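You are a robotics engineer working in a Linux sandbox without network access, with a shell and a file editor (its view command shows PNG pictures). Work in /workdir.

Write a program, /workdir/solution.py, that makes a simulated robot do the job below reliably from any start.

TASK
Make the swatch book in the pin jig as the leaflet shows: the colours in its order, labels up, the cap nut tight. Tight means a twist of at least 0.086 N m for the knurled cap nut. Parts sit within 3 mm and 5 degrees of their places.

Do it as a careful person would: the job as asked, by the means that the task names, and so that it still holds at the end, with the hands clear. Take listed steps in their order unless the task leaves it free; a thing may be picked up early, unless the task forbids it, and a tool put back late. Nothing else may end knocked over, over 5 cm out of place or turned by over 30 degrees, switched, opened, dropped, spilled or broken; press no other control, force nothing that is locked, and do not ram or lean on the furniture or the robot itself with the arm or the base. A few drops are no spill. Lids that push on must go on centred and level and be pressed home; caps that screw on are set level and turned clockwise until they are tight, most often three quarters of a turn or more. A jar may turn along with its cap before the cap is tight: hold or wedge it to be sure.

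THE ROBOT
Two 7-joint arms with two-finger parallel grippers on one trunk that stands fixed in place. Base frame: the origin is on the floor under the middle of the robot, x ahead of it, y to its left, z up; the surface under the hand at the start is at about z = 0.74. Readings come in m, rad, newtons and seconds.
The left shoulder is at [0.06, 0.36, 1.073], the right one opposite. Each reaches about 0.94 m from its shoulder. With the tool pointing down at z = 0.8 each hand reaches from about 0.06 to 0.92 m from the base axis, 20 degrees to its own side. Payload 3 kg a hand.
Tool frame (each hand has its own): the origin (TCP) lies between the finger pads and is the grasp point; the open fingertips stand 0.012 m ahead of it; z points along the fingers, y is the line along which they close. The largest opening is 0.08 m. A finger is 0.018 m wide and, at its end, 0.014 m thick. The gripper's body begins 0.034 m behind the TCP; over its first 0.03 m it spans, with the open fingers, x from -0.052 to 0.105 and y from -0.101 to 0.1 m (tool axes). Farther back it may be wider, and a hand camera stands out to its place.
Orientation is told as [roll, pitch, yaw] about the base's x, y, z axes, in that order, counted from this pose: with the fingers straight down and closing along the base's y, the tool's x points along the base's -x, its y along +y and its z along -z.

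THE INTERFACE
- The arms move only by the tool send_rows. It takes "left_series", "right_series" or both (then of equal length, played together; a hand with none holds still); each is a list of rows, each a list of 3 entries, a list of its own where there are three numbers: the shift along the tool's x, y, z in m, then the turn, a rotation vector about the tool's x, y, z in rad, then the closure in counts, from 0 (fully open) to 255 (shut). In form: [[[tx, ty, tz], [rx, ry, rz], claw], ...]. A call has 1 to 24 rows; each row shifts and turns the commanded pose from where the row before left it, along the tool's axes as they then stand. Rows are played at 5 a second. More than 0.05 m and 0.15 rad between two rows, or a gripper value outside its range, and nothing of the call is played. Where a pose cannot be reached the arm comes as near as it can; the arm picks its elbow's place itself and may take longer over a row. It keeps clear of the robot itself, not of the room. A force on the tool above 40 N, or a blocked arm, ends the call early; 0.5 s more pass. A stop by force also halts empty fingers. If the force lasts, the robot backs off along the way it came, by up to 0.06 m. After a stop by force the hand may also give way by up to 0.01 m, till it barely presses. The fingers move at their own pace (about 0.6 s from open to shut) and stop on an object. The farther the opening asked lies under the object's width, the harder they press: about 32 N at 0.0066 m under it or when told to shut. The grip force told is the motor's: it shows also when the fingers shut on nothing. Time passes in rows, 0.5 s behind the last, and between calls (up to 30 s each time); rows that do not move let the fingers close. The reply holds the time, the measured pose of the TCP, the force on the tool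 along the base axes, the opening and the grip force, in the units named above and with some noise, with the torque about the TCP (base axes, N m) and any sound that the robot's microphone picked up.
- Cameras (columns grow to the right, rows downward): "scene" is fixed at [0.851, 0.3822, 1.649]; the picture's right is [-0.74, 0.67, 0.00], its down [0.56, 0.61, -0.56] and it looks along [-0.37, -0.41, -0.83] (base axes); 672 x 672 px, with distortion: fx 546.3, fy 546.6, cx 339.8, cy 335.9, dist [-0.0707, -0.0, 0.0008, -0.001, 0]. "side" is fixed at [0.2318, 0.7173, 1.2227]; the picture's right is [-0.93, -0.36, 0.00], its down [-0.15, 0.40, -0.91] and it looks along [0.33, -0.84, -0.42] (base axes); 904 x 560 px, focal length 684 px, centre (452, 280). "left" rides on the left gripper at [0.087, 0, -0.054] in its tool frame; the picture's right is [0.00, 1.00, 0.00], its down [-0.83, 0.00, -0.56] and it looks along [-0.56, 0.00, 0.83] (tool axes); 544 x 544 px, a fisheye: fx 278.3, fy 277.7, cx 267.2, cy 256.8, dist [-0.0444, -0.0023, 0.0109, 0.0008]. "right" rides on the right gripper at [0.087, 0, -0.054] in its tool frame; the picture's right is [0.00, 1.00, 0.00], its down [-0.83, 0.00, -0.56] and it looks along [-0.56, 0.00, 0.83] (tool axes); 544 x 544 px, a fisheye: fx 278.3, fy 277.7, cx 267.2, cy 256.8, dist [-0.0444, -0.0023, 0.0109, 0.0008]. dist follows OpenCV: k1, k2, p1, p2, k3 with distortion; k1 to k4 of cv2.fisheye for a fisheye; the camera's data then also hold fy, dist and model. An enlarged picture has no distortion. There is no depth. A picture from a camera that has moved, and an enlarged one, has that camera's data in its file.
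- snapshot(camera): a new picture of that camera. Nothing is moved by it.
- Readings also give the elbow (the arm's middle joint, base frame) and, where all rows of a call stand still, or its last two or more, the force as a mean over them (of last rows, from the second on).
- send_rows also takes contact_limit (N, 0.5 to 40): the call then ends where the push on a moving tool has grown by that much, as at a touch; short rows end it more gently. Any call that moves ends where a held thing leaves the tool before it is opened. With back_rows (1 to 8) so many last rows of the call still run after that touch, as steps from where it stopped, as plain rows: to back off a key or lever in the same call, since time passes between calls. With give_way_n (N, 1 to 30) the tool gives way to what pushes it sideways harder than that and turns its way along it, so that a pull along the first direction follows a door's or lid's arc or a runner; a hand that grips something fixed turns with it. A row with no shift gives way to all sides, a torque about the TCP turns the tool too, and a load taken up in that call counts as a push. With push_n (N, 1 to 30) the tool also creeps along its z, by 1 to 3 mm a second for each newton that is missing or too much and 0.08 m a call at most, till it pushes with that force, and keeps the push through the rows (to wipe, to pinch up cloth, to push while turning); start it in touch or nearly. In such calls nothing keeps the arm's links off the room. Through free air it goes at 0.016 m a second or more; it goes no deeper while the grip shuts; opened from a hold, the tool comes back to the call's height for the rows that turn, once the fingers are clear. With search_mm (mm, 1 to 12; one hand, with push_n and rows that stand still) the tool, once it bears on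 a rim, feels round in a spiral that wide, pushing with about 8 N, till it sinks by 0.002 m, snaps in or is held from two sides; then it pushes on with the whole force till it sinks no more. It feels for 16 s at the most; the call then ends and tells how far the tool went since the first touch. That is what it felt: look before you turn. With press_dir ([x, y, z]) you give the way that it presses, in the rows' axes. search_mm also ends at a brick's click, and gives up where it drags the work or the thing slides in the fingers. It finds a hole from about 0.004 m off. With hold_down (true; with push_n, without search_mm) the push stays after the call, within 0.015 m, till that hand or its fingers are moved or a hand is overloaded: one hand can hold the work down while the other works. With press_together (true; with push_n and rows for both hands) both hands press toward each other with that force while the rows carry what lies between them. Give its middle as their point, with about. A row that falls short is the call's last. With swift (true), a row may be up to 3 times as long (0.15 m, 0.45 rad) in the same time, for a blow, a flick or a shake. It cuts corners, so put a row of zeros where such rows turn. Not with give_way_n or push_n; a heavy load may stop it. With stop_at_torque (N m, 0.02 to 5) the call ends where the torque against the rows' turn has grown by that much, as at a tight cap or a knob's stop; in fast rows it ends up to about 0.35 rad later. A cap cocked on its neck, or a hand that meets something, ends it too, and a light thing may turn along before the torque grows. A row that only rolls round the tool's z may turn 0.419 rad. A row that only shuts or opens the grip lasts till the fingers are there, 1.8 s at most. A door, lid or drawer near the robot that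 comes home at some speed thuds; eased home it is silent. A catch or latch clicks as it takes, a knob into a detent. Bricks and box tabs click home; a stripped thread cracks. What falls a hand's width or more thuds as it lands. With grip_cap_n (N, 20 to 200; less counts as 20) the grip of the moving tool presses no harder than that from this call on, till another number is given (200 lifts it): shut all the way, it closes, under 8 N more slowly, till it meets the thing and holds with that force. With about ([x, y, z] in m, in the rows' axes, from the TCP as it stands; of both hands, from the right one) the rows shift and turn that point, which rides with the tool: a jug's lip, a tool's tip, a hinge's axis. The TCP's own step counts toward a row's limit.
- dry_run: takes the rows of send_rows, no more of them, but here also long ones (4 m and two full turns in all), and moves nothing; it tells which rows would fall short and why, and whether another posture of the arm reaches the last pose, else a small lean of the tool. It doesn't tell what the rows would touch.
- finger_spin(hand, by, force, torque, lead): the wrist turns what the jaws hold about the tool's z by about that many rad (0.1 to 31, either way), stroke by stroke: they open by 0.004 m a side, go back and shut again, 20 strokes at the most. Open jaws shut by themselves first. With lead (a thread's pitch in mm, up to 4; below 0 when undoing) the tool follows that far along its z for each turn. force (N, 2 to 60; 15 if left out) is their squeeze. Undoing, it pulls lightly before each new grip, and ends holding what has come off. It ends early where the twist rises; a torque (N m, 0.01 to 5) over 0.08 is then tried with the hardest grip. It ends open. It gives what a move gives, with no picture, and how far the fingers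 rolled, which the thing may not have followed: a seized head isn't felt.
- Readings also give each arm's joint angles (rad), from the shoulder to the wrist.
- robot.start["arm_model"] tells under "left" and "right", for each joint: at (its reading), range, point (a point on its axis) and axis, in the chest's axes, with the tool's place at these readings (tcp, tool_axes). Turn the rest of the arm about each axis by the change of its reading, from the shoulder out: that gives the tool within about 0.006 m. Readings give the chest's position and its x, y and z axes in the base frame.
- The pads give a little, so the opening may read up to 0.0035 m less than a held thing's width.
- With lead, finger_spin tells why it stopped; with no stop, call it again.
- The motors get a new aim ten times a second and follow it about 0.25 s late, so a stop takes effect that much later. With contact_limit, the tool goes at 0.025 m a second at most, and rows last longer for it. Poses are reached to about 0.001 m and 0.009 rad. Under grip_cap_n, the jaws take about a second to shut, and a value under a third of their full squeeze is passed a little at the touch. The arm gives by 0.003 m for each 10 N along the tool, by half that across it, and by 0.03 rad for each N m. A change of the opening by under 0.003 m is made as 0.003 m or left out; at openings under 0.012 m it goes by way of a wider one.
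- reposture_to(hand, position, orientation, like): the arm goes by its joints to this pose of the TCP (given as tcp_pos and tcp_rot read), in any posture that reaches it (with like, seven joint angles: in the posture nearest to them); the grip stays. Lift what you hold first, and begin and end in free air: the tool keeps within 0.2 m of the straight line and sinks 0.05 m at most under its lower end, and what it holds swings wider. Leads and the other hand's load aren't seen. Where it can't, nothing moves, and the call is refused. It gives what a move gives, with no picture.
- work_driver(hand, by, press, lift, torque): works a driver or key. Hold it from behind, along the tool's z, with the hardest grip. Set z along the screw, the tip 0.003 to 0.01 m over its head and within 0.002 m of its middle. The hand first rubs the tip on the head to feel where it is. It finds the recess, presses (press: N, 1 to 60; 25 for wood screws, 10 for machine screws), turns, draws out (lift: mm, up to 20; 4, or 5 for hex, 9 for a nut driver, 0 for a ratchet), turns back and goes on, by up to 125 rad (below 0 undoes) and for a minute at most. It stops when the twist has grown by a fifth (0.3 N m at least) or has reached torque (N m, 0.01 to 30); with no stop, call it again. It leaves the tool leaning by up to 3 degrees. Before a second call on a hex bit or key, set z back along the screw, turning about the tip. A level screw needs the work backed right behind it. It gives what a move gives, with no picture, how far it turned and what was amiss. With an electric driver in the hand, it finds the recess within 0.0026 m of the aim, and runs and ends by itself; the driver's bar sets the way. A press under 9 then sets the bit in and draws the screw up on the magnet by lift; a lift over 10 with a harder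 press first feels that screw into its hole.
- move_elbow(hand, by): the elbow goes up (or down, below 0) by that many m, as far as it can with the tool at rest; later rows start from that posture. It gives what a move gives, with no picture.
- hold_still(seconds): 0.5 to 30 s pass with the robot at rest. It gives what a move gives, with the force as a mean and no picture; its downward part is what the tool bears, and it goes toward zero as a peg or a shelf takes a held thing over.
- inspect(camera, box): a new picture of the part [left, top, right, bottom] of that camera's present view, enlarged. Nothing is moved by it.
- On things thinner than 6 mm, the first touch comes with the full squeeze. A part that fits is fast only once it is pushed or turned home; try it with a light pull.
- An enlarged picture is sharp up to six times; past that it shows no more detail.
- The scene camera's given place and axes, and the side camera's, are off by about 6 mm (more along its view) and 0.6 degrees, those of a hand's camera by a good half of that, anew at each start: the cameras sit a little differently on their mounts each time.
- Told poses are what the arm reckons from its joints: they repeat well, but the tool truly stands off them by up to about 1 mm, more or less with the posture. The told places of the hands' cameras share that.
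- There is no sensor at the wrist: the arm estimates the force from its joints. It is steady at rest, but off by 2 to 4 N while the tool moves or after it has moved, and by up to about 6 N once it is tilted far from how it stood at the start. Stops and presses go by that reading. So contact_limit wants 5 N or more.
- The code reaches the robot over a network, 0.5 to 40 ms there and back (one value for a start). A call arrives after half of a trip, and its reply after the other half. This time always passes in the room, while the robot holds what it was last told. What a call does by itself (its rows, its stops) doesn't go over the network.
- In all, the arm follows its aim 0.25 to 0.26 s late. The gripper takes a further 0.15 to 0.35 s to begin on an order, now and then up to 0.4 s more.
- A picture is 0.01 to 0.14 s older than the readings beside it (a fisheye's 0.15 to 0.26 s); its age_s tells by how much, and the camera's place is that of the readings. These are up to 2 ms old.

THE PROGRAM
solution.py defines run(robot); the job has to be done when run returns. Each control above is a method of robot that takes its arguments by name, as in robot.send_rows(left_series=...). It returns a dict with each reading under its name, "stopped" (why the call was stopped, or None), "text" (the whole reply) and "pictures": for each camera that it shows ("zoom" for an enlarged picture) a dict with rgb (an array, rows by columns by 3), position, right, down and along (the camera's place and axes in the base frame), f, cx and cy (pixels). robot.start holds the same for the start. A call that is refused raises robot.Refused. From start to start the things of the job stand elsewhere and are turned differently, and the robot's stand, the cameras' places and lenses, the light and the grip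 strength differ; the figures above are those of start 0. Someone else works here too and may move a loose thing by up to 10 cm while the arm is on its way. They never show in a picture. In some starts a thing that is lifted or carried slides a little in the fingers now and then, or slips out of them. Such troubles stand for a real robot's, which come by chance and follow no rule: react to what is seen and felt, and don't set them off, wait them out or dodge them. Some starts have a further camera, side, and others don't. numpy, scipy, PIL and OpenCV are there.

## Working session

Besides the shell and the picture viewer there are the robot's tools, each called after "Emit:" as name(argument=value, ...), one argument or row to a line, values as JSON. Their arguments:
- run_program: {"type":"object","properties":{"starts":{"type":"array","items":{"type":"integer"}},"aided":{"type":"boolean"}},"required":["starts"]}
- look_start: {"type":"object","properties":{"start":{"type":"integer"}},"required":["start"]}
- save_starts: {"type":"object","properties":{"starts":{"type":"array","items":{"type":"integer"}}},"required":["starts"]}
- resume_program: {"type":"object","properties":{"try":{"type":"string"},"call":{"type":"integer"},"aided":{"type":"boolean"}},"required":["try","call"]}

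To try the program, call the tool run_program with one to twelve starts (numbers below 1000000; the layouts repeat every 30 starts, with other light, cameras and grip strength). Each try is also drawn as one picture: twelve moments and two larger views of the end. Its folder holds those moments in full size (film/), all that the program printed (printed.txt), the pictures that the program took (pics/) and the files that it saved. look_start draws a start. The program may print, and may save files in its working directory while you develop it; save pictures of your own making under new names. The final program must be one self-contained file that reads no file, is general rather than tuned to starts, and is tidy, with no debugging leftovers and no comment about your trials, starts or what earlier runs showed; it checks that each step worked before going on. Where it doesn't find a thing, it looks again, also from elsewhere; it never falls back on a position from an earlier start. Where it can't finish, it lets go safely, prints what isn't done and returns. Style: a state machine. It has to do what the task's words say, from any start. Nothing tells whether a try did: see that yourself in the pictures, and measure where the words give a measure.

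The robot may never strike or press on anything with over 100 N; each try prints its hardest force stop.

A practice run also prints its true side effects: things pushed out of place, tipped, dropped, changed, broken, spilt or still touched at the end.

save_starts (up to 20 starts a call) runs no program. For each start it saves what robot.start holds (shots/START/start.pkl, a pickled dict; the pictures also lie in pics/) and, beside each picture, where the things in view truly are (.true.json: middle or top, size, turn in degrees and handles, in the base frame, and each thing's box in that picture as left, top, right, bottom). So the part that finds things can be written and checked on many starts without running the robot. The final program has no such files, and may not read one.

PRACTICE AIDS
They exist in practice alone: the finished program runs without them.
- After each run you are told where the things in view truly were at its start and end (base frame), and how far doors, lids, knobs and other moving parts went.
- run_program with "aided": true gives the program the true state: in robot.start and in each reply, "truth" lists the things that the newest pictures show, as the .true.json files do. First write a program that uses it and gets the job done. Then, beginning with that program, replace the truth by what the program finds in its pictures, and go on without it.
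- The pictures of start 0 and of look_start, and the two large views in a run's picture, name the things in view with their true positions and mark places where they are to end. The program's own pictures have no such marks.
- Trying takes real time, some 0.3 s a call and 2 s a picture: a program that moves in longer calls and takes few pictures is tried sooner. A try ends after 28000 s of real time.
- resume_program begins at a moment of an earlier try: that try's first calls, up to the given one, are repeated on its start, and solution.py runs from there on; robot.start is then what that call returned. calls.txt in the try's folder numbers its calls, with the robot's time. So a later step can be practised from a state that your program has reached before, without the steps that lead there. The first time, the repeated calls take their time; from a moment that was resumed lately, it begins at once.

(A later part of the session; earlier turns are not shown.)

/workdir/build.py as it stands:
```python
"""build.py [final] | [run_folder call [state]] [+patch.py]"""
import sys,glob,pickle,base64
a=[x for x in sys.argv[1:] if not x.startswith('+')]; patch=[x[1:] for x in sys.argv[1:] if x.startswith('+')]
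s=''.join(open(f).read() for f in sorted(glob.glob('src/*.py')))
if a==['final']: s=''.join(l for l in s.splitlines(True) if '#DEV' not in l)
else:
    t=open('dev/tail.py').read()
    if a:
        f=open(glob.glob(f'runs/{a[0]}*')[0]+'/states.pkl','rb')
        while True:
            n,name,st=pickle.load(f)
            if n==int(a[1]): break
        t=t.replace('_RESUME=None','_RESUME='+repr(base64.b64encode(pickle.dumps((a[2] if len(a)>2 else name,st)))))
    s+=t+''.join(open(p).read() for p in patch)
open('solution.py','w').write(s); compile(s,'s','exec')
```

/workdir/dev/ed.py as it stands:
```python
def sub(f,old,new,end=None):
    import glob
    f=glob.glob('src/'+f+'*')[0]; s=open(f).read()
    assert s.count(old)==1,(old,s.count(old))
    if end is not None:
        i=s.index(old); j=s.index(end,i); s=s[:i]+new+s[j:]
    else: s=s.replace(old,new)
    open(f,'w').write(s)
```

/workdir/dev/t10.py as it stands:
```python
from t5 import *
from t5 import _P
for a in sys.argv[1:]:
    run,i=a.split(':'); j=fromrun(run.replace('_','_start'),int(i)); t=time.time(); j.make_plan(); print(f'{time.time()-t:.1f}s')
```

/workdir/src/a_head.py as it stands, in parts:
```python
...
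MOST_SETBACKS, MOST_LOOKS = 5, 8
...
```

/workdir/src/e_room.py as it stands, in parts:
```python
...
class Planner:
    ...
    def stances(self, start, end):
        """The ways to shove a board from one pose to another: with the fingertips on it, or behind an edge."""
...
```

```bash
cd /workdir && python - <<'E'
import sys
sys.path.insert(0,'dev')
from ed import sub
sub('e','for plan in self.stances(pose, place) if max(costs[-2:]) < 6.0 else ():','for plan in self.stances(pose, place) if grip else ():')
sub('a','MOST_SETBACKS, MOST_LOOKS = 5, 8','MOST_SETBACKS, MOST_LOOKS = 8, 8')
E
python dev/lint.py; python build.py; cat dev/tail.py; python dev/t10.py 026_68:111
```

```text
unused ['str', 'bool'] long []


# ---- development only
import pickle as _pk, time as _tm
np.set_printoptions(precision=3,suppress=True,linewidth=200)
def _P(p): return f"{np.round(p[:3,3]*1000,1).tolist()} rpy{np.round(np.degrees(Rotation.from_matrix(p[:3,:3]).as_euler('xyz')),1).tolist()}"
class _Rec:
    def __init__(s,robot):
        s._r=robot; s.start=robot.start; s.Refused=robot.Refused; s._f=open('log.pkl','wb'); s._n=0; s._t=open('trace.txt','w')
        s._put('start',{},robot.start)
    def _note(s,t): s._t.write('  # '+t+'\n'); s._t.flush()
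    def _put(s,name,kw,o):
        o=dict(o); o['pictures']={c:{k:(cv2.imencode('.png',v)[1] if k=='rgb' else v) for k,v in p.items()} for c,p in (o.get('pictures') or {}).items()}
        _pk.dump((name,kw,o),s._f); s._f.flush()
        ex=[l for l in o['text'].split('\n') if not l.startswith(('t:','left_','right_','chest','taken')) and 'joints allow' not in l]
        h=kw.get('hand') or kw.get('camera') or ('left' if 'left_series' in kw else 'right')
        line=f"{s._n} {name[:4]} {h[0]} { {k:v for k,v in kw.items() if 'series' not in k and k not in('camera','hand')} or ''}"
        if 't' in o and h in HANDS: line+=f" t={o['t']} p={np.round(np.array(o[h+'_tcp_pos'])*1000,1).tolist()} r={o[h+'_tcp_rot']} w={o[h+'_gripper_width']} g={o[h+'_grip_force']} F={o[h+'_ft_force']} q={np.round(o[h+'_joint angles'],1).tolist()}".replace(', ',',')
        s._t.write(line+(f' !! {ex}' if ex else '')+'\n'); s._t.flush(); s._n+=1
    def __getattr__(s,name):
        def f(**kw):
            o=getattr(s._r,name)(**kw); s._put(name,kw,o); return o
        return f
def _spy(R):
    G=globals()
    def wrap(n,fmt):
        f=G[n]
        def g(*a,**k):
            r=f(*a,**k)
            try: t=fmt(r,*a)
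            except Exception as e: t=repr(e)
            if t: R._note(n+' '+t)
            return r
        G[n]=g
    F=lambda f:f"{_P(f.pose)} s={f.support:.2f} c={f.colour}"
    wrap('find_boards',lambda r,v,names,*a:' '.join(f"{n} {F(f)} rel={getattr(f,'rel',[0])[0]:.2f} ev={getattr(f,'evidence','')}" for n,f in r.items()) if len(names)==1 else str({n:round(f.support,2) for n,f in r.items()}))
    wrap('fit_held_board',lambda r,v,*a:'None' if r is None else f"{_P(inverse(v.hand_pose)@r.pose)} s={r.support:.2f}")
    import sys
    wrap('fit_outline',lambda r,v,o,g,*a:f"jig d={_P(inverse(g)@r.pose)} s={r.support:.2f}" if sys._getframe(2).f_code.co_name=='look_at_jig' else '')
    wrap('held_nut_edges',lambda r,*a:str(r*1000))
    wrap('bench_limits',lambda r,*a:str(np.array(r)))
    wrap('find_nuts',lambda r,*a:str(np.round(np.array(r)*1000,1).tolist()))
    wrap('calibrate',lambda r,*a:'None' if r is None else _P(r[0])+' '+_P(r[1]))
def _state(job):
    return {k:v for k,v in job.__dict__.items() if k not in('robot','arms','sighted','plan') and not callable(v)},{k:v for k,v in job.arms.__dict__.items() if k not in('robot','reading')},job.plan and job.plan.__dict__,{n:f.__dict__ for n,f in job.sighted.items()}
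_RESUME=None
def run(robot):
    R=_Rec(robot); _spy(R)
    if _RESUME:
        import base64
        name,(j,a,b,sg)=_pk.loads(base64.b64decode(_RESUME))
        job=Job.__new__(Job); job.__dict__.update(j); job.robot=R; job.arms=Arms.__new__(Arms); job.arms.__dict__.update(a); job.arms.robot=R; job.arms.reading=robot.start
        if 'left_tcp_pos' not in robot.start: job.arms.reading=R.hold_still(seconds=.5)
        job.sighted={}; job.plan=b and Plan(**b)
        for n,d in sg.items(): job.sighted[n]=Fit.__new__(Fit); job.sighted[n].__dict__.update(d)
    else: job=Job(R); name='locate_jig'
    sf=open('states.pkl','wb'); depth=[0]
    def wrap(n):
        f=getattr(job,n)
        def g():
            if not depth[0]: R._note(f'== {n} {job.todo[:1]}'); _pk.dump((R._n-1,n,_state(job)),sf); sf.flush()
            depth[0]+=1
            try: return f()
            except Setback as e:
                if depth[0]==1: R._note(f'SETBACK {e}')
                raise
            finally: depth[0]-=1
        setattr(job,n,g)
    import inspect as _i
    for n,f in list(Job.__dict__.items()):
        if _i.isfunction(f) and f.__code__.co_argcount==1 and n!='run': wrap(n)
    if '_patch' in globals(): _patch(job,R)
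    if _RESUME: job.locate_jig=getattr(job,name)
    job.run()
plan [-41,-74,2][-18,0,0] left [-89,4,8][0,18,-90] 6.4 [ 0.112 -0.    -0.   ]
12.3s
```

Emit:
run_program(
  starts=[98,100,101,102,108,109,110,113,114,115,116,117],
)

```text
start 98: the program ran to its end; ended at 838 s after 593 calls; force stops 0; side effects: none; picture: runs/027_start98/film.png
truly, at the start (base frame, m): back cover middle [0.514, 0.214, 0.776], turned -94.0 degrees; sample board middle [0.449, 0.169, 0.755], turned -87.0 degrees; sample board middle [0.451, -0.356, 0.755], turned -93.0 degrees; sample board middle [0.607, -0.367, 0.755], turned -95.0 degrees; sample board middle [0.605, 0.177, 0.755], turned -86.0 degrees; sample board middle [0.463, -0.192, 0.755], turned -94.0 degrees; sample board middle [0.453, 0.087, 0.755], turned -88.0 degrees; sample board middle [0.613, -0.286, 0.755], turned -93.0 degrees; sample board middle [0.609, 0.095, 0.755], turned -88.0 degrees; sample board middle [0.445, 0.251, 0.755], turned -87.0 degrees; sample board middle [0.457, -0.274, 0.755], turned -94.0 degrees; sample board middle [0.6, 0.259, 0.755], turned -88.0 degrees; title cover middle [0.619, -0.204, 0.755], turned -94.0 degrees; knurled cap nut middle [0.458, -0.449, 0.746], turned 109.0 degrees; drying rack middle [0.527, 0.173, 0.747], turned -87.0 degrees; back board middle [0.507, 0.38, 0.829], turned -90.0 degrees
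truly, at the end (base frame, m): back cover middle [0.578, -0.07, 0.777], turned -90.0 degrees; sample board middle [0.578, -0.07, 0.762], turned -90.0 degrees; sample board middle [0.577, -0.07, 0.764], turned -90.0 degrees; sample board middle [0.578, -0.07, 0.766], turned -90.0 degrees; sample board middle [0.578, -0.07, 0.769], turned -90.0 degrees; sample board middle [0.578, -0.071, 0.771], turned -90.0 degrees; sample board middle [0.578, -0.07, 0.774], turned -90.0 degrees; sample board middle [0.578, -0.07, 0.776], turned -90.0 degrees; sample board middle [0.578, -0.07, 0.778], turned -90.0 degrees; sample board middle [0.578, -0.07, 0.781], turned -89.0 degrees; sample board middle [0.577, -0.07, 0.783], turned -90.0 degrees; sample board middle [0.578, -0.07, 0.786], turned -90.0 degrees; title cover middle [0.578, -0.07, 0.788], turned -90.0 degrees; knurled cap nut middle [0.73, -0.061, 0.746], turned -140.0 degrees; punched section middle [0.445, 0.38, 0.829], turned -90.0 degrees; back board middle [0.507, 0.38, 0.829], turned -90.0 degrees
cap nut: the fingers lost it
cap nut: the fingers did not get at it
cap nut: it is not on the post
cap nut: it is not on the post
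cap nut: it is not on the post
cap nut: it is not on the post
cap nut: it is not on the post
cap nut: the fingers did not get at it
cap nut: it is not on the post
Not done: cap nut

start 100: the program ran to its end; ended at 661 s after 342 calls; force stops 0; side effects: none; picture: runs/027_start100/film.png
truly, at the start (base frame, m): back cover middle [0.632, 0.017, 0.776], turned 27.0 degrees; sample board middle [0.476, 0.142, 0.755], turned -96.0 degrees; sample board middle [0.458, -0.337, 0.755], turned -95.0 degrees; sample board middle [0.614, -0.352, 0.755], turned -97.0 degrees; sample board middle [0.631, 0.127, 0.755], turned -95.0 degrees; sample board middle [0.475, -0.174, 0.755], turned -96.0 degrees; sample board middle [0.468, 0.061, 0.755], turned -96.0 degrees; sample board middle [0.622, -0.271, 0.755], turned -95.0 degrees; sample board middle [0.623, 0.046, 0.755], turned -97.0 degrees; sample board middle [0.483, 0.224, 0.755], turned -95.0 degrees; sample board middle [0.467, -0.255, 0.755], turned -95.0 degrees; sample board middle [0.639, 0.209, 0.755], turned -97.0 degrees; title cover middle [0.63, -0.189, 0.755], turned -96.0 degrees; knurled cap nut middle [0.519, -0.437, 0.746], turned 118.0 degrees; drying rack middle [0.544, -0.263, 0.747], turned -96.0 degrees; back board middle [0.507, 0.38, 0.829], turned -90.0 degrees
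truly, at the end (base frame, m): back cover middle [0.578, -0.07, 0.777], turned -90.0 degrees; sample board middle [0.578, -0.07, 0.762], turned -90.0 degrees; sample board middle [0.578, -0.07, 0.764], turned -90.0 degrees; sample board middle [0.579, -0.07, 0.767], turned -90.0 degrees; sample board middle [0.579, -0.071, 0.769], turned -90.0 degrees; sample board middle [0.578, -0.07, 0.772], turned -90.0 degrees; sample board middle [0.579, -0.071, 0.774], turned -90.0 degrees; sample board middle [0.579, -0.07, 0.776], turned -90.0 degrees; sample board middle [0.579, -0.071, 0.779], turned -90.0 degrees; sample board middle [0.579, -0.071, 0.781], turned -90.0 degrees; sample board middle [0.579, -0.071, 0.784], turned -90.0 degrees; sample board middle [0.579, -0.07, 0.786], turned -90.0 degrees; title cover middle [0.579, -0.07, 0.789], turned -90.0 degrees; knurled cap nut middle [0.627, -0.07, 0.796], turned -165.0 degrees; punched section middle [0.445, 0.38, 0.829], turned -90.0 degrees; back board middle [0.507, 0.38, 0.829], turned -90.0 degrees
truly, parts that move: stitcher flywheel turns from 0 (shut) to 360 (open) degrees: -0 at the start, -0 to -0 on the way, -0 at the end
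orange: it slipped out of the fingers
The swatch book is done.

start 101: the program ran to its end; ended at 707 s after 343 calls; force stops 0; side effects: none; picture: runs/027_start101/film.png
truly, at the start (base frame, m): back cover middle [0.504, -0.374, 0.776], turned 58.0 degrees; sample board middle [0.532, 0.131, 0.755], turned -90.0 degrees; sample board middle [0.491, -0.373, 0.755], turned -93.0 degrees; sample board middle [0.647, -0.385, 0.755], turned -95.0 degrees; sample board middle [0.688, 0.131, 0.755], turned -89.0 degrees; sample board middle [0.503, -0.21, 0.755], turned -94.0 degrees; sample board middle [0.532, 0.049, 0.755], turned -91.0 degrees; sample board middle [0.653, -0.303, 0.755], turned -93.0 degrees; sample board middle [0.688, 0.049, 0.755], turned -91.0 degrees; sample board middle [0.532, 0.213, 0.755], turned -90.0 degrees; sample board middle [0.497, -0.292, 0.755], turned -94.0 degrees; sample board middle [0.688, 0.213, 0.755], turned -91.0 degrees; title cover middle [0.659, -0.221, 0.755], turned -94.0 degrees; knurled cap nut middle [0.689, -0.459, 0.746], turned -17.0 degrees; drying rack middle [0.61, 0.131, 0.747], turned -90.0 degrees; punched section middle [0.619, 0.38, 0.829], turned -90.0 degrees
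truly, at the end (base frame, m): back cover middle [0.629, -0.07, 0.777], turned -90.0 degrees; sample board middle [0.628, -0.07, 0.762], turned -90.0 degrees; sample board middle [0.629, -0.07, 0.764], turned -90.0 degrees; sample board middle [0.629, -0.071, 0.767], turned -90.0 degrees; sample board middle [0.628, -0.07, 0.769], turned -90.0 degrees; sample board middle [0.629, -0.071, 0.772], turned -90.0 degrees; sample board middle [0.629, -0.07, 0.774], turned -90.0 degrees; sample board middle [0.629, -0.071, 0.776], turned -91.0 degrees; sample board middle [0.629, -0.071, 0.779], turned -90.0 degrees; sample board middle [0.629, -0.071, 0.781], turned -90.0 degrees; sample board middle [0.629, -0.07, 0.784], turned -90.0 degrees; sample board middle [0.629, -0.07, 0.786], turned -90.0 degrees; title cover middle [0.628, -0.07, 0.789], turned -91.0 degrees; knurled cap nut middle [0.677, -0.071, 0.796], turned 155.0 degrees; punched section middle [0.495, 0.38, 0.829], turned -90.0 degrees; back board middle [0.557, 0.38, 0.829], turned -90.0 degrees
cap nut: the fingers lost it
The swatch book is done.

start 102: the program ran to its end; ended at 802 s after 412 calls; force stops 0; side effects: none; picture: runs/027_start102/film.png
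truly, at the start (base frame, m): back cover middle [0.418, 0.112, 0.776], turned -1.0 degrees; sample board middle [0.402, 0.111, 0.755], turned -89.0 degrees; sample board middle [0.404, -0.419, 0.755], turned -89.0 degrees; sample board middle [0.56, -0.418, 0.755], turned -91.0 degrees; sample board middle [0.558, 0.115, 0.755], turned -88.0 degrees; sample board middle [0.403, -0.255, 0.755], turned -90.0 degrees; sample board middle [0.404, 0.029, 0.755], turned -89.0 degrees; sample board middle [0.559, -0.336, 0.755], turned -88.0 degrees; sample board middle [0.56, 0.033, 0.755], turned -90.0 degrees; sample board middle [0.4, 0.193, 0.755], turned -88.0 degrees; sample board middle [0.403, -0.337, 0.755], turned -89.0 degrees; sample board middle [0.556, 0.197, 0.755], turned -90.0 degrees; title cover middle [0.559, -0.254, 0.755], turned -90.0 degrees; knurled cap nut middle [0.639, -0.476, 0.746], turned 46.0 degrees; punched section middle [0.581, 0.33, 0.829], turned -90.0 degrees; punched section middle [0.519, 0.33, 0.829], turned -90.0 degrees
truly, at the end (base frame, m): back cover middle [0.528, -0.12, 0.777], turned -90.0 degrees; sample board middle [0.528, -0.12, 0.762], turned -90.0 degrees; sample board middle [0.528, -0.12, 0.764], turned -90.0 degrees; sample board middle [0.527, -0.121, 0.767], turned -90.0 degrees; sample board middle [0.528, -0.12, 0.769], turned -90.0 degrees; sample board middle [0.528, -0.12, 0.772], turned -90.0 degrees; sample board middle [0.528, -0.121, 0.774], turned -90.0 degrees; sample board middle [0.528, -0.12, 0.776], turned -90.0 degrees; sample board middle [0.528, -0.121, 0.779], turned -90.0 degrees; sample board middle [0.528, -0.121, 0.781], turned -90.0 degrees; sample board middle [0.528, -0.121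, 0.784], turned -90.0 degrees; sample board middle [0.528, -0.12, 0.786], turned -91.0 degrees; title cover middle [0.528, -0.12, 0.789], turned -91.0 degrees; knurled cap nut middle [0.576, -0.12, 0.796], turned 144.0 degrees; back board middle [0.457, 0.33, 0.829], turned -90.0 degrees; punched section middle [0.395, 0.33, 0.829], turned -90.0 degrees
truly, parts that move: stitcher flywheel turns from 0 (shut) to 360 (open) degrees: -0 at the start, -0 to -0 on the way, -0 at the end
pink: it slipped out of the fingers
pink: it slipped out of the fingers
The swatch book is done.

start 108: the program ran to its end; ended at 734 s after 538 calls; force stops 0; side effects: none; picture: runs/027_start108/film.png
truly, at the start (base frame, m): back cover middle [0.463, 0.097, 0.776], turned 71.0 degrees; sample board middle [0.407, 0.121, 0.755], turned -98.0 degrees; sample board middle [0.391, -0.406, 0.755], turned -93.0 degrees; sample board middle [0.547, -0.416, 0.755], turned -95.0 degrees; sample board middle [0.561, 0.098, 0.755], turned -97.0 degrees; sample board middle [0.402, -0.243, 0.755], turned -94.0 degrees; sample board middle [0.395, 0.04, 0.755], turned -99.0 degrees; sample board middle [0.552, -0.335, 0.755], turned -92.0 degrees; sample board middle [0.549, 0.017, 0.755], turned -99.0 degrees; sample board middle [0.419, 0.202, 0.755], turned -98.0 degrees; sample board middle [0.397, -0.325, 0.755], turned -93.0 degrees; sample board middle [0.573, 0.179, 0.755], turned -99.0 degrees; title cover middle [0.557, -0.253, 0.755], turned -94.0 degrees; knurled cap nut middle [0.444, -0.492, 0.746], turned 150.0 degrees; punched section middle [0.581, 0.33, 0.829], turned -90.0 degrees; drying rack middle [0.474, -0.33, 0.747], turned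 -94.0 degrees
truly, at the end (base frame, m): back cover middle [0.528, -0.12, 0.777], turned -89.0 degrees; sample board middle [0.528, -0.12, 0.762], turned -90.0 degrees; sample board middle [0.528, -0.12, 0.764], turned -89.0 degrees; sample board middle [0.529, -0.12, 0.766], turned -89.0 degrees; sample board middle [0.528, -0.12, 0.769], turned -89.0 degrees; sample board middle [0.528, -0.12, 0.771], turned -89.0 degrees; sample board middle [0.529, -0.12, 0.774], turned -90.0 degrees; sample board middle [0.528, -0.119, 0.776], turned -89.0 degrees; sample board middle [0.529, -0.119, 0.778], turned -89.0 degrees; sample board middle [0.529, -0.119, 0.781], turned -89.0 degrees; sample board middle [0.528, -0.12, 0.783], turned -89.0 degrees; sample board middle [0.529, -0.119, 0.786], turned -89.0 degrees; title cover middle [0.528, -0.119, 0.788], turned -89.0 degrees; knurled cap nut middle [0.56, -0.122, 0.795], turned 143.0 degrees; back board middle [0.457, 0.33, 0.829], turned -90.0 degrees; punched section middle [0.395, 0.33, 0.829], turned -90.0 degrees
truly, parts that move: stitcher flywheel turns from 0 (shut) to 360 (open) degrees: -0 at the start, -0 to -0 on the way, -0 at the end
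cap nut: it is not on the post
cap nut: it is not on the post
cap nut: it is not on the post
cap nut: it is not on the post
cap nut: it is not on the post
cap nut: it is not on the post
cap nut: it is not on the post
cap nut: it is not on the post
cap nut: it is not on the post
Not done: cap nut

start 109: the program ran to its end; ended at 640 s after 331 calls; force stops 0; side effects: none; picture: runs/027_start109/film.png
truly, at the start (base frame, m): back cover middle [0.522, -0.289, 0.776], turned 25.0 degrees; sample board middle [0.431, 0.176, 0.755], turned -90.0 degrees; sample board middle [0.392, -0.368, 0.755], turned -88.0 degrees; sample board middle [0.548, -0.363, 0.755], turned -90.0 degrees; sample board middle [0.587, 0.177, 0.755], turned -89.0 degrees; sample board middle [0.388, -0.204, 0.755], turned -89.0 degrees; sample board middle [0.432, 0.094, 0.755], turned -90.0 degrees; sample board middle [0.546, -0.282, 0.755], turned -87.0 degrees; sample board middle [0.588, 0.095, 0.755], turned -91.0 degrees; sample board middle [0.431, 0.258, 0.755], turned -89.0 degrees; sample board middle [0.39, -0.286, 0.755], turned -88.0 degrees; sample board middle [0.587, 0.259, 0.755], turned -91.0 degrees; title cover middle [0.544, -0.2, 0.755], turned -88.0 degrees; knurled cap nut middle [0.511, -0.447, 0.746], turned 11.0 degrees; stitcher flywheel middle [0.49, -0.588, 1.195], turned to -0.0 degrees (shut 0.0, open 360.0); drying rack middle [0.509, 0.176, 0.747], turned -90.0 degrees
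truly, at the end (base frame, m): back cover middle [0.528, -0.07, 0.777], turned -91.0 degrees; sample board middle [0.528, -0.07, 0.762], turned -91.0 degrees; sample board middle [0.528, -0.07, 0.764], turned -90.0 degrees; sample board middle [0.527, -0.07, 0.767], turned -90.0 degrees; sample board middle [0.528, -0.07, 0.769], turned -91.0 degrees; sample board middle [0.528, -0.07, 0.772], turned -90.0 degrees; sample board middle [0.528, -0.07, 0.774], turned -90.0 degrees; sample board middle [0.528, -0.07, 0.776], turned -91.0 degrees; sample board middle [0.528, -0.07, 0.779], turned -91.0 degrees; sample board middle [0.528, -0.07, 0.781], turned -91.0 degrees; sample board middle [0.528, -0.07, 0.784], turned -91.0 degrees; sample board middle [0.528, -0.07, 0.786], turned -91.0 degrees; title cover middle [0.528, -0.07, 0.789], turned -91.0 degrees; knurled cap nut middle [0.576, -0.071, 0.796], turned 94.0 degrees; back board middle [0.457, 0.38, 0.829], turned -90.0 degrees; punched section middle [0.395, 0.38, 0.829], turned -90.0 degrees
truly, parts that move: stitcher flywheel turns from 0 (shut) to 360 (open) degrees: -0 at the start, -0 to -0 on the way, -0 at the end
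The swatch book is done.

start 110: the program ran to its end; ended at 1681 s after 586 calls; force stops 0; side effects: none; picture: runs/027_start110/film.png
truly, at the start (base frame, m): back cover middle [0.732, -0.225, 0.776], turned 27.0 degrees; sample board middle [0.548, 0.151, 0.755], turned -85.0 degrees; sample board middle [0.547, -0.347, 0.755], turned -91.0 degrees; sample board middle [0.702, -0.353, 0.755], turned -93.0 degrees; sample board middle [0.704, 0.163, 0.755], turned -84.0 degrees; sample board middle [0.553, -0.183, 0.755], turned -92.0 degrees; sample board middle [0.555, 0.069, 0.755], turned -86.0 degrees; sample board middle [0.706, -0.271, 0.755], turned -91.0 degrees; sample board middle [0.711, 0.082, 0.755], turned -86.0 degrees; sample board middle [0.542, 0.232, 0.755], turned -85.0 degrees; sample board middle [0.55, -0.265, 0.755], turned -92.0 degrees; sample board middle [0.697, 0.245, 0.755], turned -86.0 degrees; title cover middle [0.709, -0.189, 0.755], turned -92.0 degrees; knurled cap nut middle [0.801, -0.447, 0.746], turned 65.0 degrees; punched section middle [0.545, 0.38, 0.829], turned -90.0 degrees; back board middle [0.607, 0.38, 0.829], turned -90.0 degrees
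truly, at the end (base frame, m): back cover middle [0.732, -0.225, 0.776], turned 27.0 degrees; sample board middle [0.548, 0.151, 0.755], turned -85.0 degrees; sample board middle [0.547, -0.347, 0.755], turned -91.0 degrees; sample board middle [0.702, -0.353, 0.755], turned -93.0 degrees; sample board middle [0.704, 0.163, 0.755], turned -84.0 degrees; sample board middle [0.553, -0.183, 0.755], turned -92.0 degrees; sample board middle [0.555, 0.069, 0.755], turned -86.0 degrees; sample board middle [0.706, -0.271, 0.755], turned -91.0 degrees; sample board middle [0.711, 0.082, 0.755], turned -86.0 degrees; sample board middle [0.542, 0.232, 0.755], turned -85.0 degrees; sample board middle [0.55, -0.265, 0.755], turned -92.0 degrees; sample board middle [0.697, 0.245, 0.755], turned -86.0 degrees; title cover middle [0.709, -0.189, 0.755], turned -92.0 degrees; knurled cap nut middle [0.801, -0.447, 0.746], turned 65.0 degrees; punched section middle [0.545, 0.38, 0.829], turned -90.0 degrees; back board middle [0.607, 0.38, 0.829], turned -90.0 degrees
back cover: it could not be brought within a grip
back cover: it could not be brought within a grip
back cover: it could not be brought within a grip
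back cover: it could not be brought within a grip
back cover: it could not be brought within a grip
back cover: it could not be brought within a grip
back cover: it could not be brought within a grip
back cover: it could not be brought within a grip
back cover: it could not be brought within a grip
Not done: back cover, grey, brown, pink, purple, blue, teal, green, yellow, orange, red, white, title cover, cap nut

start 113: the program ran to its end; ended at 711 s after 345 calls; force stops 0; side effects: none; picture: runs/027_start113/film.png
truly, at the start (base frame, m): back cover middle [0.587, 0.063, 0.776], turned 157.0 degrees; sample board middle [0.606, 0.16, 0.755], turned -91.0 degrees; sample board middle [0.574, -0.391, 0.755], turned -88.0 degrees; sample board middle [0.73, -0.387, 0.755], turned -90.0 degrees; sample board middle [0.762, 0.158, 0.755], turned -90.0 degrees; sample board middle [0.57, -0.227, 0.755], turned -89.0 degrees; sample board middle [0.605, 0.078, 0.755], turned -91.0 degrees; sample board middle [0.728, -0.305, 0.755], turned -88.0 degrees; sample board middle [0.761, 0.076, 0.755], turned -92.0 degrees; sample board middle [0.607, 0.242, 0.755], turned -90.0 degrees; sample board middle [0.572, -0.309, 0.755], turned -88.0 degrees; sample board middle [0.763, 0.239, 0.755], turned -92.0 degrees; title cover middle [0.726, -0.223, 0.755], turned -89.0 degrees; knurled cap nut middle [0.474, -0.302, 0.746], turned 73.0 degrees; punched section middle [0.545, 0.38, 0.829], turned -90.0 degrees; drying rack middle [0.65, -0.307, 0.747], turned -89.0 degrees
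truly, at the end (base frame, m): back cover middle [0.678, -0.07, 0.777], turned -90.0 degrees; sample board middle [0.678, -0.07, 0.762], turned -90.0 degrees; sample board middle [0.677, -0.07, 0.764], turned -90.0 degrees; sample board middle [0.678, -0.071, 0.767], turned -90.0 degrees; sample board middle [0.677, -0.07, 0.769], turned -90.0 degrees; sample board middle [0.677, -0.071, 0.772], turned -90.0 degrees; sample board middle [0.678, -0.07, 0.774], turned -90.0 degrees; sample board middle [0.677, -0.07, 0.776], turned -90.0 degrees; sample board middle [0.677, -0.07, 0.779], turned -90.0 degrees; sample board middle [0.677, -0.07, 0.781], turned -90.0 degrees; sample board middle [0.677, -0.07, 0.784], turned -90.0 degrees; sample board middle [0.677, -0.07, 0.786], turned -90.0 degrees; title cover middle [0.677, -0.07, 0.789], turned -90.0 degrees; knurled cap nut middle [0.726, -0.07, 0.796], turned 152.0 degrees; punched section middle [0.545, 0.38, 0.829], turned -90.0 degrees; back board middle [0.607, 0.38, 0.829], turned -90.0 degrees
truly, parts that move: stitcher driver slides from 0 (shut) to 28 (open) mm: -0 at the start, -0 to -0 on the way, -0 at the end
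The swatch book is done.

start 114: the program ran to its end; ended at 680 s after 348 calls; force stops 0; side effects: none; picture: runs/027_start114/film.png
truly, at the start (base frame, m): back cover middle [0.487, -0.236, 0.776], turned 134.0 degrees; sample board middle [0.45, 0.162, 0.755], turned -88.0 degrees; sample board middle [0.463, -0.362, 0.755], turned -89.0 degrees; sample board middle [0.619, -0.362, 0.755], turned -91.0 degrees; sample board middle [0.606, 0.167, 0.755], turned -87.0 degrees; sample board middle [0.463, -0.198, 0.755], turned -90.0 degrees; sample board middle [0.453, 0.08, 0.755], turned -89.0 degrees; sample board middle [0.619, -0.28, 0.755], turned -89.0 degrees; sample board middle [0.609, 0.085, 0.755], turned -89.0 degrees; sample board middle [0.447, 0.244, 0.755], turned -88.0 degrees; sample board middle [0.463, -0.28, 0.755], turned -90.0 degrees; sample board middle [0.603, 0.249, 0.755], turned -89.0 degrees; title cover middle [0.619, -0.198, 0.755], turned -90.0 degrees; knurled cap nut middle [0.428, -0.427, 0.746], turned 70.0 degrees; drying rack middle [0.541, -0.28, 0.747], turned -90.0 degrees; drying rack middle [0.528, 0.164, 0.747], turned -88.0 degrees
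truly, at the end (base frame, m): back cover middle [0.577, -0.07, 0.777], turned -90.0 degrees; sample board middle [0.577, -0.07, 0.762], turned -90.0 degrees; sample board middle [0.577, -0.07, 0.764], turned -90.0 degrees; sample board middle [0.577, -0.07, 0.767], turned -90.0 degrees; sample board middle [0.577, -0.071, 0.769], turned -90.0 degrees; sample board middle [0.577, -0.07, 0.772], turned -90.0 degrees; sample board middle [0.577, -0.071, 0.774], turned -90.0 degrees; sample board middle [0.577, -0.071, 0.776], turned -90.0 degrees; sample board middle [0.577, -0.071, 0.779], turned -90.0 degrees; sample board middle [0.577, -0.07, 0.781], turned -90.0 degrees; sample board middle [0.577, -0.07, 0.784], turned -90.0 degrees; sample board middle [0.577, -0.07, 0.786], turned -90.0 degrees; title cover middle [0.577, -0.071, 0.789], turned -90.0 degrees; knurled cap nut middle [0.626, -0.07, 0.796], turned -135.0 degrees; punched section middle [0.445, 0.38, 0.829], turned -90.0 degrees; back board middle [0.507, 0.38, 0.829], turned -90.0 degrees
truly, parts that move: stitcher driver slides from 0 (shut) to 28 (open) mm: -0 at the start, -0 to -0 on the way, -0 at the end
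The swatch book is done.

start 115: the program ran to its end; ended at 659 s after 345 calls; force stops 0; side effects: none; picture: runs/027_start115/film.png
truly, at the start (base frame, m): back cover middle [0.345, 0.175, 0.776], turned 178.0 degrees; sample board middle [0.408, 0.082, 0.755], turned -86.0 degrees; sample board middle [0.409, -0.423, 0.755], turned -84.0 degrees; sample board middle [0.564, -0.409, 0.755], turned -86.0 degrees; sample board middle [0.564, 0.092, 0.755], turned -85.0 degrees; sample board middle [0.394, -0.26, 0.755], turned -85.0 degrees; sample board middle [0.414, 0.0, 0.755], turned -87.0 degrees; sample board middle [0.557, -0.327, 0.755], turned -84.0 degrees; sample board middle [0.569, 0.011, 0.755], turned -87.0 degrees; sample board middle [0.402, 0.164, 0.755], turned -86.0 degrees; sample board middle [0.401, -0.342, 0.755], turned -84.0 degrees; sample board middle [0.558, 0.174, 0.755], turned -87.0 degrees; title cover middle [0.549, -0.246, 0.755], turned -85.0 degrees; knurled cap nut middle [0.346, -0.495, 0.746], turned 143.0 degrees; punched section middle [0.581, 0.33, 0.829], turned -90.0 degrees; punched section middle [0.519, 0.33, 0.829], turned -90.0 degrees
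truly, at the end (base frame, m): back cover middle [0.528, -0.12, 0.777], turned -90.0 degrees; sample board middle [0.528, -0.12, 0.762], turned -90.0 degrees; sample board middle [0.528, -0.121, 0.764], turned -90.0 degrees; sample board middle [0.528, -0.121, 0.767], turned -90.0 degrees; sample board middle [0.528, -0.121, 0.769], turned -90.0 degrees; sample board middle [0.528, -0.121, 0.772], turned -90.0 degrees; sample board middle [0.528, -0.121, 0.774], turned -90.0 degrees; sample board middle [0.528, -0.121, 0.776], turned -90.0 degrees; sample board middle [0.528, -0.12, 0.779], turned -90.0 degrees; sample board middle [0.528, -0.121, 0.781], turned -90.0 degrees; sample board middle [0.528, -0.121, 0.784], turned -90.0 degrees; sample board middle [0.528, -0.12, 0.786], turned -90.0 degrees; title cover middle [0.528, -0.12, 0.789], turned -90.0 degrees; knurled cap nut middle [0.576, -0.12, 0.796], turned -148.0 degrees; back board middle [0.457, 0.33, 0.829], turned -90.0 degrees; punched section middle [0.395, 0.33, 0.829], turned -90.0 degrees
truly, parts that move: stitcher flywheel turns from 0 (shut) to 360 (open) degrees: -0 at the start, -0 to -0 on the way, -0 at the end
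The swatch book is done.

start 116: the program ran to its end; ended at 831 s after 484 calls; force stops 0; side effects: none; picture: runs/027_start116/film.png
truly, at the start (base frame, m): back cover middle [0.472, -0.346, 0.776], turned -177.0 degrees; sample board middle [0.45, 0.133, 0.755], turned -90.0 degrees; sample board middle [0.454, -0.402, 0.755], turned -85.0 degrees; sample board middle [0.609, -0.391, 0.755], turned -87.0 degrees; sample board middle [0.606, 0.134, 0.755], turned -89.0 degrees; sample board middle [0.442, -0.239, 0.755], turned -86.0 degrees; sample board middle [0.451, 0.051, 0.755], turned -90.0 degrees; sample board middle [0.603, -0.309, 0.755], turned -85.0 degrees; sample board middle [0.607, 0.052, 0.755], turned -91.0 degrees; sample board middle [0.449, 0.215, 0.755], turned -89.0 degrees; sample board middle [0.448, -0.321, 0.755], turned -85.0 degrees; sample board middle [0.605, 0.216, 0.755], turned -91.0 degrees; title cover middle [0.597, -0.227, 0.755], turned -86.0 degrees; knurled cap nut middle [0.5, -0.48, 0.746], turned 70.0 degrees; drying rack middle [0.528, 0.133, 0.747], turned -90.0 degrees; stitcher flywheel middle [0.54, -0.588, 1.195], turned to -0.0 degrees (shut 0.0, open 360.0)
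truly, at the end (base frame, m): back cover middle [0.577, -0.07, 0.777], turned -90.0 degrees; sample board middle [0.578, -0.07, 0.762], turned -90.0 degrees; sample board middle [0.577, -0.07, 0.764], turned -89.0 degrees; sample board middle [0.577, -0.07, 0.767], turned -90.0 degrees; sample board middle [0.577, -0.071, 0.769], turned -90.0 degrees; sample board middle [0.577, -0.07, 0.772], turned -90.0 degrees; sample board middle [0.577, -0.07, 0.774], turned -90.0 degrees; sample board middle [0.577, -0.07, 0.776], turned -90.0 degrees; sample board middle [0.577, -0.071, 0.779], turned -90.0 degrees; sample board middle [0.577, -0.071, 0.781], turned -90.0 degrees; sample board middle [0.577, -0.071, 0.784], turned -90.0 degrees; sample board middle [0.577, -0.071, 0.786], turned -90.0 degrees; title cover middle [0.578, -0.07, 0.789], turned -90.0 degrees; knurled cap nut middle [0.626, -0.07, 0.796], turned 154.0 degrees; punched section middle [0.445, 0.38, 0.829], turned -90.0 degrees; back board middle [0.507, 0.38, 0.829], turned -90.0 degrees
truly, parts that move: stitcher flywheel turns from 0 (shut) to 360 (open) degrees: -0 at the start, -0 to -0 on the way, -0 at the end
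cap nut: it slipped out of the fingers
cap nut: it is not on the post
cap nut: it is not on the post
The swatch book is done.

start 117: the program ran to its end; ended at 649 s after 331 calls; force stops 0; side effects: none; picture: runs/027_start117/film.png
truly, at the start (base frame, m): back cover middle [0.581, -0.276, 0.776], turned -153.0 degrees; sample board middle [0.584, 0.136, 0.755], turned -90.0 degrees; sample board middle [0.587, -0.379, 0.755], turned -85.0 degrees; sample board middle [0.743, -0.366, 0.755], turned -87.0 degrees; sample board middle [0.74, 0.136, 0.755], turned -89.0 degrees; sample board middle [0.574, -0.215, 0.755], turned -86.0 degrees; sample board middle [0.584, 0.054, 0.755], turned -91.0 degrees; sample board middle [0.736, -0.285, 0.755], turned -84.0 degrees; sample board middle [0.74, 0.054, 0.755], turned -91.0 degrees; sample board middle [0.584, 0.218, 0.755], turned -90.0 degrees; sample board middle [0.581, -0.297, 0.755], turned -85.0 degrees; sample board middle [0.74, 0.218, 0.755], turned -91.0 degrees; title cover middle [0.729, -0.203, 0.755], turned -85.0 degrees; knurled cap nut middle [0.523, -0.461, 0.746], turned 85.0 degrees; drying rack middle [0.662, 0.136, 0.747], turned -90.0 degrees; punched section middle [0.545, 0.38, 0.829], turned -90.0 degrees
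truly, at the end (base frame, m): back cover middle [0.677, -0.07, 0.777], turned -90.0 degrees; sample board middle [0.677, -0.07, 0.762], turned -90.0 degrees; sample board middle [0.678, -0.07, 0.764], turned -90.0 degrees; sample board middle [0.677, -0.07, 0.767], turned -90.0 degrees; sample board middle [0.678, -0.07, 0.769], turned -90.0 degrees; sample board middle [0.678, -0.07, 0.772], turned -90.0 degrees; sample board middle [0.678, -0.07, 0.774], turned -90.0 degrees; sample board middle [0.677, -0.07, 0.776], turned -90.0 degrees; sample board middle [0.677, -0.07, 0.779], turned -90.0 degrees; sample board middle [0.677, -0.07, 0.781], turned -90.0 degrees; sample board middle [0.677, -0.07, 0.784], turned -90.0 degrees; sample board middle [0.677, -0.07, 0.786], turned -90.0 degrees; title cover middle [0.677, -0.07, 0.789], turned -90.0 degrees; knurled cap nut middle [0.726, -0.071, 0.796], turned -108.0 degrees; punched section middle [0.545, 0.38, 0.829], turned -90.0 degrees; back board middle [0.607, 0.38, 0.829], turned -90.0 degrees
The swatch book is done.
```

```bash
cd /workdir && n=$(grep -n "== approach \['cap\|== search \['cap" runs/027_start108/trace.txt | head -1 | cut -d: -f1); sed -n "$n,+75p" runs/027_start108/trace.txt | sed 's/ q=\[[^]]*\]//' | cut -c1-210
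```

```text
  # == search ['cap nut']
320 send r  t=476.5 p=[478.3,-390.5,969.1] r=[0.0,0.002,0.002] w=0.0655 g=0.0 F=[1.4,-1.3,-0.6]
321 snap r 
  # find_nuts [[444.2, -493.1, 745.5], [483.8, -113.4, 745.5]]
  # == approach ['cap nut']
  # plan [-83.2, -372.6, -8.0] rpy[0.0, 0.0, 0.0] right [0.0, 0.0, 13.5] rpy[0.0, 0.0, 0.0] 0.0 None
322 send r  t=479.5 p=[444.2,-493.0,823.6] r=[-0.002,0.002,0.002] w=0.0315 g=0.0 F=[0.1,-1.3,-1.2]
323 snap r 
  # find_nuts [[444.8, -492.0, 745.5]]
  # plan [-82.5, -371.5, -8.0] rpy[0.0, 0.0, 0.0] right [0.0, 0.0, 13.5] rpy[0.0, 0.0, 0.0] 0.0 None
  # == pick ['cap nut']
324 send r  t=481.1 p=[445.7,-491.3,776.4] r=[-0.002,0.002,0.004] w=0.0315 g=0.1 F=[0.4,-2.9,-0.8]
325 send r {'contact_limit': 7} t=483.4 p=[445.3,-491.6,753.8] r=[-0.002,0.002,0.002] w=0.0315 g=0.1 F=[0.6,-2.1,1.7]
326 send r {'grip_cap_n': 30} t=485.6 p=[445.2,-491.5,753.8] r=[-0.002,0.002,0.002] w=0.0175 g=12.9 F=[1.0,-1.8,1.6]
327 snap r 
  # held_nut_edges [9. 7.]
328 send r  t=486.8 p=[445.3,-491.4,773.8] r=[-0.002,0.002,0.002] w=0.0175 g=12.7 F=[1.9,0.4,-1.1]
  # == carry ['cap nut']
  # == place_nut ['cap nut']
329 send r  t=490.9 p=[577.6,-120.2,823.2] r=[-0.002,0.002,0.002] w=0.0175 g=12.8 F=[0.8,-0.2,0.6]
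330 snap r 
  # held_nut_edges [9.2 7.2]
331 send r  t=492.3 p=[577.3,-120.9,814.7] r=[-0.002,0.001,-0.007] w=0.0175 g=12.5 F=[-0.4,-1.9,0.7]
332 send r  t=493.2 p=[576.7,-120.0,813.4] r=[-0.002,0.001,-0.007] w=0.0175 g=12.5 F=[0.9,-1.1,-0.4]
333 send r  t=494.1 p=[576.5,-120.1,814.4] r=[-0.002,0.001,-0.007] w=0.0175 g=13.0 F=[0.6,-0.7,-1.3]
334 send r  t=495.0 p=[576.3,-121.1,814.3] r=[-0.002,0.001,-0.007] w=0.0175 g=13.0 F=[0.2,-0.1,-1.6]
335 send r  t=495.9 p=[576.3,-121.0,814.3] r=[-0.002,0.001,-0.007] w=0.0175 g=11.9 F=[0.5,-0.2,-1.5]
336 send r  t=496.8 p=[576.6,-120.1,814.1] r=[-0.002,0.001,-0.007] w=0.0175 g=12.3 F=[0.0,-1.3,-1.5]
337 send r  t=497.8 p=[576.7,-120.1,814.2] r=[-0.002,0.001,-0.007] w=0.0175 g=12.7 F=[0.1,-1.0,-1.7]
338 send r {'contact_limit': 7} t=499.4 p=[576.3,-120.6,810.5] r=[-0.002,0.001,-0.007] w=0.0175 g=12.3 F=[-0.5,-0.9,1.4] !! ["stopped in row 6 (right hand): the force on the tool changed by as much as was asked
339 send r  t=501.0 p=[576.3,-120.6,810.5] r=[-0.002,0.001,-0.007] w=0.0325 g=0.2 F=[-0.4,-1.1,1.2]
340 send r  t=502.1 p=[576.1,-120.7,830.0] r=[-0.002,0.001,-0.007] w=0.0325 g=0.0 F=[-0.5,-2.4,-0.7]
  # == screw_down ['cap nut']
341 send r  t=503.2 p=[547.5,-120.8,843.5] r=[-0.002,0.002,0.002] w=0.0325 g=0.0 F=[1.2,-0.9,0.4]
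342 snap r 
  # fit_outline jig d=[0.2, 0.1, 0.8] rpy[-0.0, -0.0, 0.1] s=0.84
  # find_nuts [[554.9, -128.2, 794.7]]
  # at_post [  0.     -9.815 -22.698]
  # SETBACK it is not on the post
  # == recover ['cap nut']
343 send r  t=504.4 p=[547.6,-120.8,843.5] r=[-0.002,0.002,0.002] w=0.0325 g=0.0 F=[1.1,-0.9,0.2]
344 send r  t=505.5 p=[546.8,-120.8,863.1] r=[-0.002,0.002,0.002] w=0.0325 g=0.0 F=[-1.1,-0.5,-0.9]
345 send r  t=506.6 p=[547.2,-120.6,843.3] r=[-0.002,0.002,0.002] w=0.0325 g=0.0 F=[0.1,0.2,-0.3]
346 snap r 
  # fit_outline jig d=[0.0, -0.2, 1.0] rpy[-0.0, -0.0, 0.0] s=0.83
  # find_nuts [[555.0, -128.4, 794.7]]
  # at_post [  0.     -9.91  -22.589]
  # == search ['cap nut']
347 send r  t=509.8 p=[477.5,-391.1,968.4] r=[0.0,0.004,0.002] w=0.0325 g=0.1 F=[0.9,-0.2,-2.0]
348 snap r 
  # find_nuts [[551.7, -127.5, 794.7]]
  # find_nuts []
  # find_nuts [[483.0, -113.8, 745.5]]
  # == approach ['cap nut']
  # plan [23.8, -6.9, 41.2] rpy[0.0, 0.0, -0.1] right [0.0, 0.0, 13.5] rpy[0.0, 0.0, 0.0] 1.9 None
349 send r  t=512.8 p=[552.2,-126.8,873.0] r=[-0.002,0.004,0.002] w=0.0325 g=0.1 F=[1.0,-2.9,-0.9]
350 snap r 
  # find_nuts [[553.9, -128.5, 794.7]]
  # find_nuts [[582.5, -129.5, 753.5], [610.2, -118.3, 753.5]]
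  # find_nuts [[588.4, -129.6, 745.5], [616.9, -118.0, 745.5]]
  # plan [26.0, -7.9, 41.2] rpy[0.0, 0.0, -0.1] right [0.0, 0.0, 13.5] rpy[0.0, 0.0, 0.0] 1.9 None
  # == pick ['cap nut']
351 send r  t=514.2 p=[554.5,-128.5,853.4] r=[-0.002,0.002,0.002] w=0.0325 g=0.0 F=[0.2,-1.6,-0.1]
352 send r {'contact_limit': 7} t=518.3 p=[554.0,-128.9,802.4] r=[-0.002,0.002,0.002] w=0.0325 g=0.1 F=[-0.4,-0.9,-0.7]
353 send r {'grip_cap_n': 30} t=520.4 p=[553.8,-128.7,802.0] r=[0.005,-0.002,0.002] w=0.0175 g=12.7 F=[0.6,-1.4,-1.0]
354 snap r 
  # held_nut_edges [8.4 9. ]
355 send r  t=521.5 p=[554.5,-128.8,822.3] r=[0.0,0.0,0.002] w=0.0175 g=12.6 F=[1.0,0.0,-1.4]
  # == carry ['cap nut']
  # == place_nut ['cap nut']
356 send r  t=522.6 p=[576.3,-120.5,821.8] r=[0.007,-0.005,0.002] w=0.0175 g=12.5 F=[-0.4,-2.0,-1.2]
357 snap r 
  # held_nut_edges [9.  8.4]
358 send r  t=524.0 p=[576.0,-120.3,812.7] r=[0.007,-0.005,0.002] w=0.0175 g=12.6 F=[1.0,-1.0,-0.6]
359 send r  t=524.9 p=[576.0,-120.3,812.8] r=[0.007,-0.005,0.002] w=0.0175 g=12.3 F=[0.9,-0.9,-0.7]
360 send r  t=525.8 p=[576.9,-120.7,813.7] r=[0.007,-0.005,0.002] w=0.0175 g=12.8 F=[-0.2,-1.1,0.4]
```

```bash
cd /workdir && grep -n "#" runs/027_start110/trace.txt | sed -n 1,40p | cut -c1-230
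```

```text
2:  # == locate_jig ['back cover']
5:  # == calibrate_cameras ['back cover']
14:  # calibrate [-83.8, -1.3, 48.3] rpy[145.6, -0.1, 90.0] [676.9, -70.8, 748.0] rpy[-0.0, -0.0, -0.2]
17:  # fit_outline jig d=[-0.0, -0.3, 0.1] rpy[0.0, -0.1, 0.1] s=0.93
20:  # find_boards {'grey': 1.0, 'purple': 1.0, 'teal': 1.0, 'yellow': 1.0, 'orange': 1.0, 'white': 1.0}
21:  # bench_limits [0.4   0.572]
30:  # calibrate [-86.5, 4.0, 52.3] rpy[145.8, -0.1, 90.1] [677.9, -70.2, 748.0] rpy[-0.0, -0.0, 0.1]
33:  # fit_outline jig d=[-0.3, 0.1, 0.1] rpy[-0.0, -0.0, -0.0] s=0.95
36:  # find_boards {'title cover': 0.77, 'back cover': 0.68, 'brown': 0.95, 'pink': 1.0, 'blue': 1.0, 'red': 1.0}
37:  # bench_limits [ inf 0.45]
38:  # == read_leaflet ['back cover']
41:  # == next_part ['back cover']
42:  # == approach ['back cover']
43:  # plan [52.0, -155.4, 13.0] rpy[0.0, 0.0, 115.8] right [46.5, 0.0, 30.0] rpy[0.0, 0.0, 0.0] 0.0 None
46:  # == search ['back cover']
49:  # find_boards {'title cover': 0.78, 'brown': 0.79, 'pink': 1.0, 'blue': 0.9, 'red': 0.77}
52:  # find_boards {'title cover': 0.77, 'back cover': 0.68, 'brown': 0.98, 'pink': 1.0, 'blue': 1.0, 'red': 1.0}
53:  # == approach ['back cover']
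54:  # plan [52.7, -156.0, 12.3] rpy[0.0, 0.0, 115.7] right [46.5, 0.0, 30.0] rpy[0.0, 0.0, 0.0] 0.0 None
57:  # == search ['back cover']
60:  # find_boards {'title cover': 0.77, 'brown': 0.73, 'pink': 1.0, 'blue': 0.9, 'red': 0.78}
63:  # find_boards {'title cover': 0.75, 'brown': 0.95, 'pink': 1.0, 'blue': 1.0, 'red': 1.0}
66:  # find_boards {'title cover': 0.74, 'brown': 0.91, 'pink': 1.0, 'blue': 1.0, 'teal': 1.0, 'yellow': 1.0, 'red': 1.0}
69:  # find_boards {'title cover': 0.75, 'back cover': 0.56, 'grey': 1.0, 'brown': 0.92, 'pink': 1.0, 'purple': 1.0, 'blue': 0.94, 'teal': 1.0, 'yellow': 1.0, 'orange': 1.0, 'red': 1.0}
70:  # == approach ['back cover']
71:  # plan [-0.5, -119.8, 9.7] rpy[-4.8, 3.4, -4.9] right [46.5, 0.0, 30.0] rpy[0.0, 0.0, 0.0] 0.0 None
74:  # find_boards back cover [732.0, -225.1, 759.9] rpy[-0.6, -0.5, 117.3] s=0.82 c=[-0.855 -0.034 -0.039] rel=0.00 ev=[ 0.    0.97 -0.06  0.05]
75:  # == approach ['back cover']
76:  # plan [54.2, -155.1, 11.9] rpy[0.0, 0.0, 117.2] right [46.5, 0.0, 30.0] rpy[0.0, 0.0, 0.0] 0.0 None
79:  # == search ['back cover']
83:  # find_boards {'title cover': 0.78, 'brown': 0.76, 'pink': 1.0, 'blue': 0.9, 'red': 0.78}
86:  # find_boards {'title cover': 0.78, 'brown': 0.94, 'pink': 1.0, 'blue': 1.0, 'red': 1.0}
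89:  # find_boards {'title cover': 0.73, 'back cover': 0.7, 'brown': 0.86, 'pink': 1.0, 'blue': 1.0, 'teal': 1.0, 'yellow': 1.0, 'red': 1.0}
90:  # == approach ['back cover']
91:  # plan [53.2, -154.2, 11.9] rpy[0.0, 0.0, 113.5] right [46.5, 0.0, 30.0] rpy[0.0, 0.0, 0.0] 0.0 None
94:  # == search ['back cover']
97:  # find_boards {'title cover': 0.77, 'brown': 0.82, 'pink': 1.0, 'blue': 0.92, 'red': 0.79}
100:  # find_boards {'title cover': 0.78, 'brown': 0.96, 'pink': 1.0, 'blue': 1.0, 'red': 1.0}
103:  # find_boards {'back cover': 0.73, 'title cover': 0.74, 'brown': 0.93, 'pink': 1.0, 'blue': 1.0, 'teal': 1.0, 'yellow': 1.0, 'red': 1.0}
104:  # == approach ['back cover']
```

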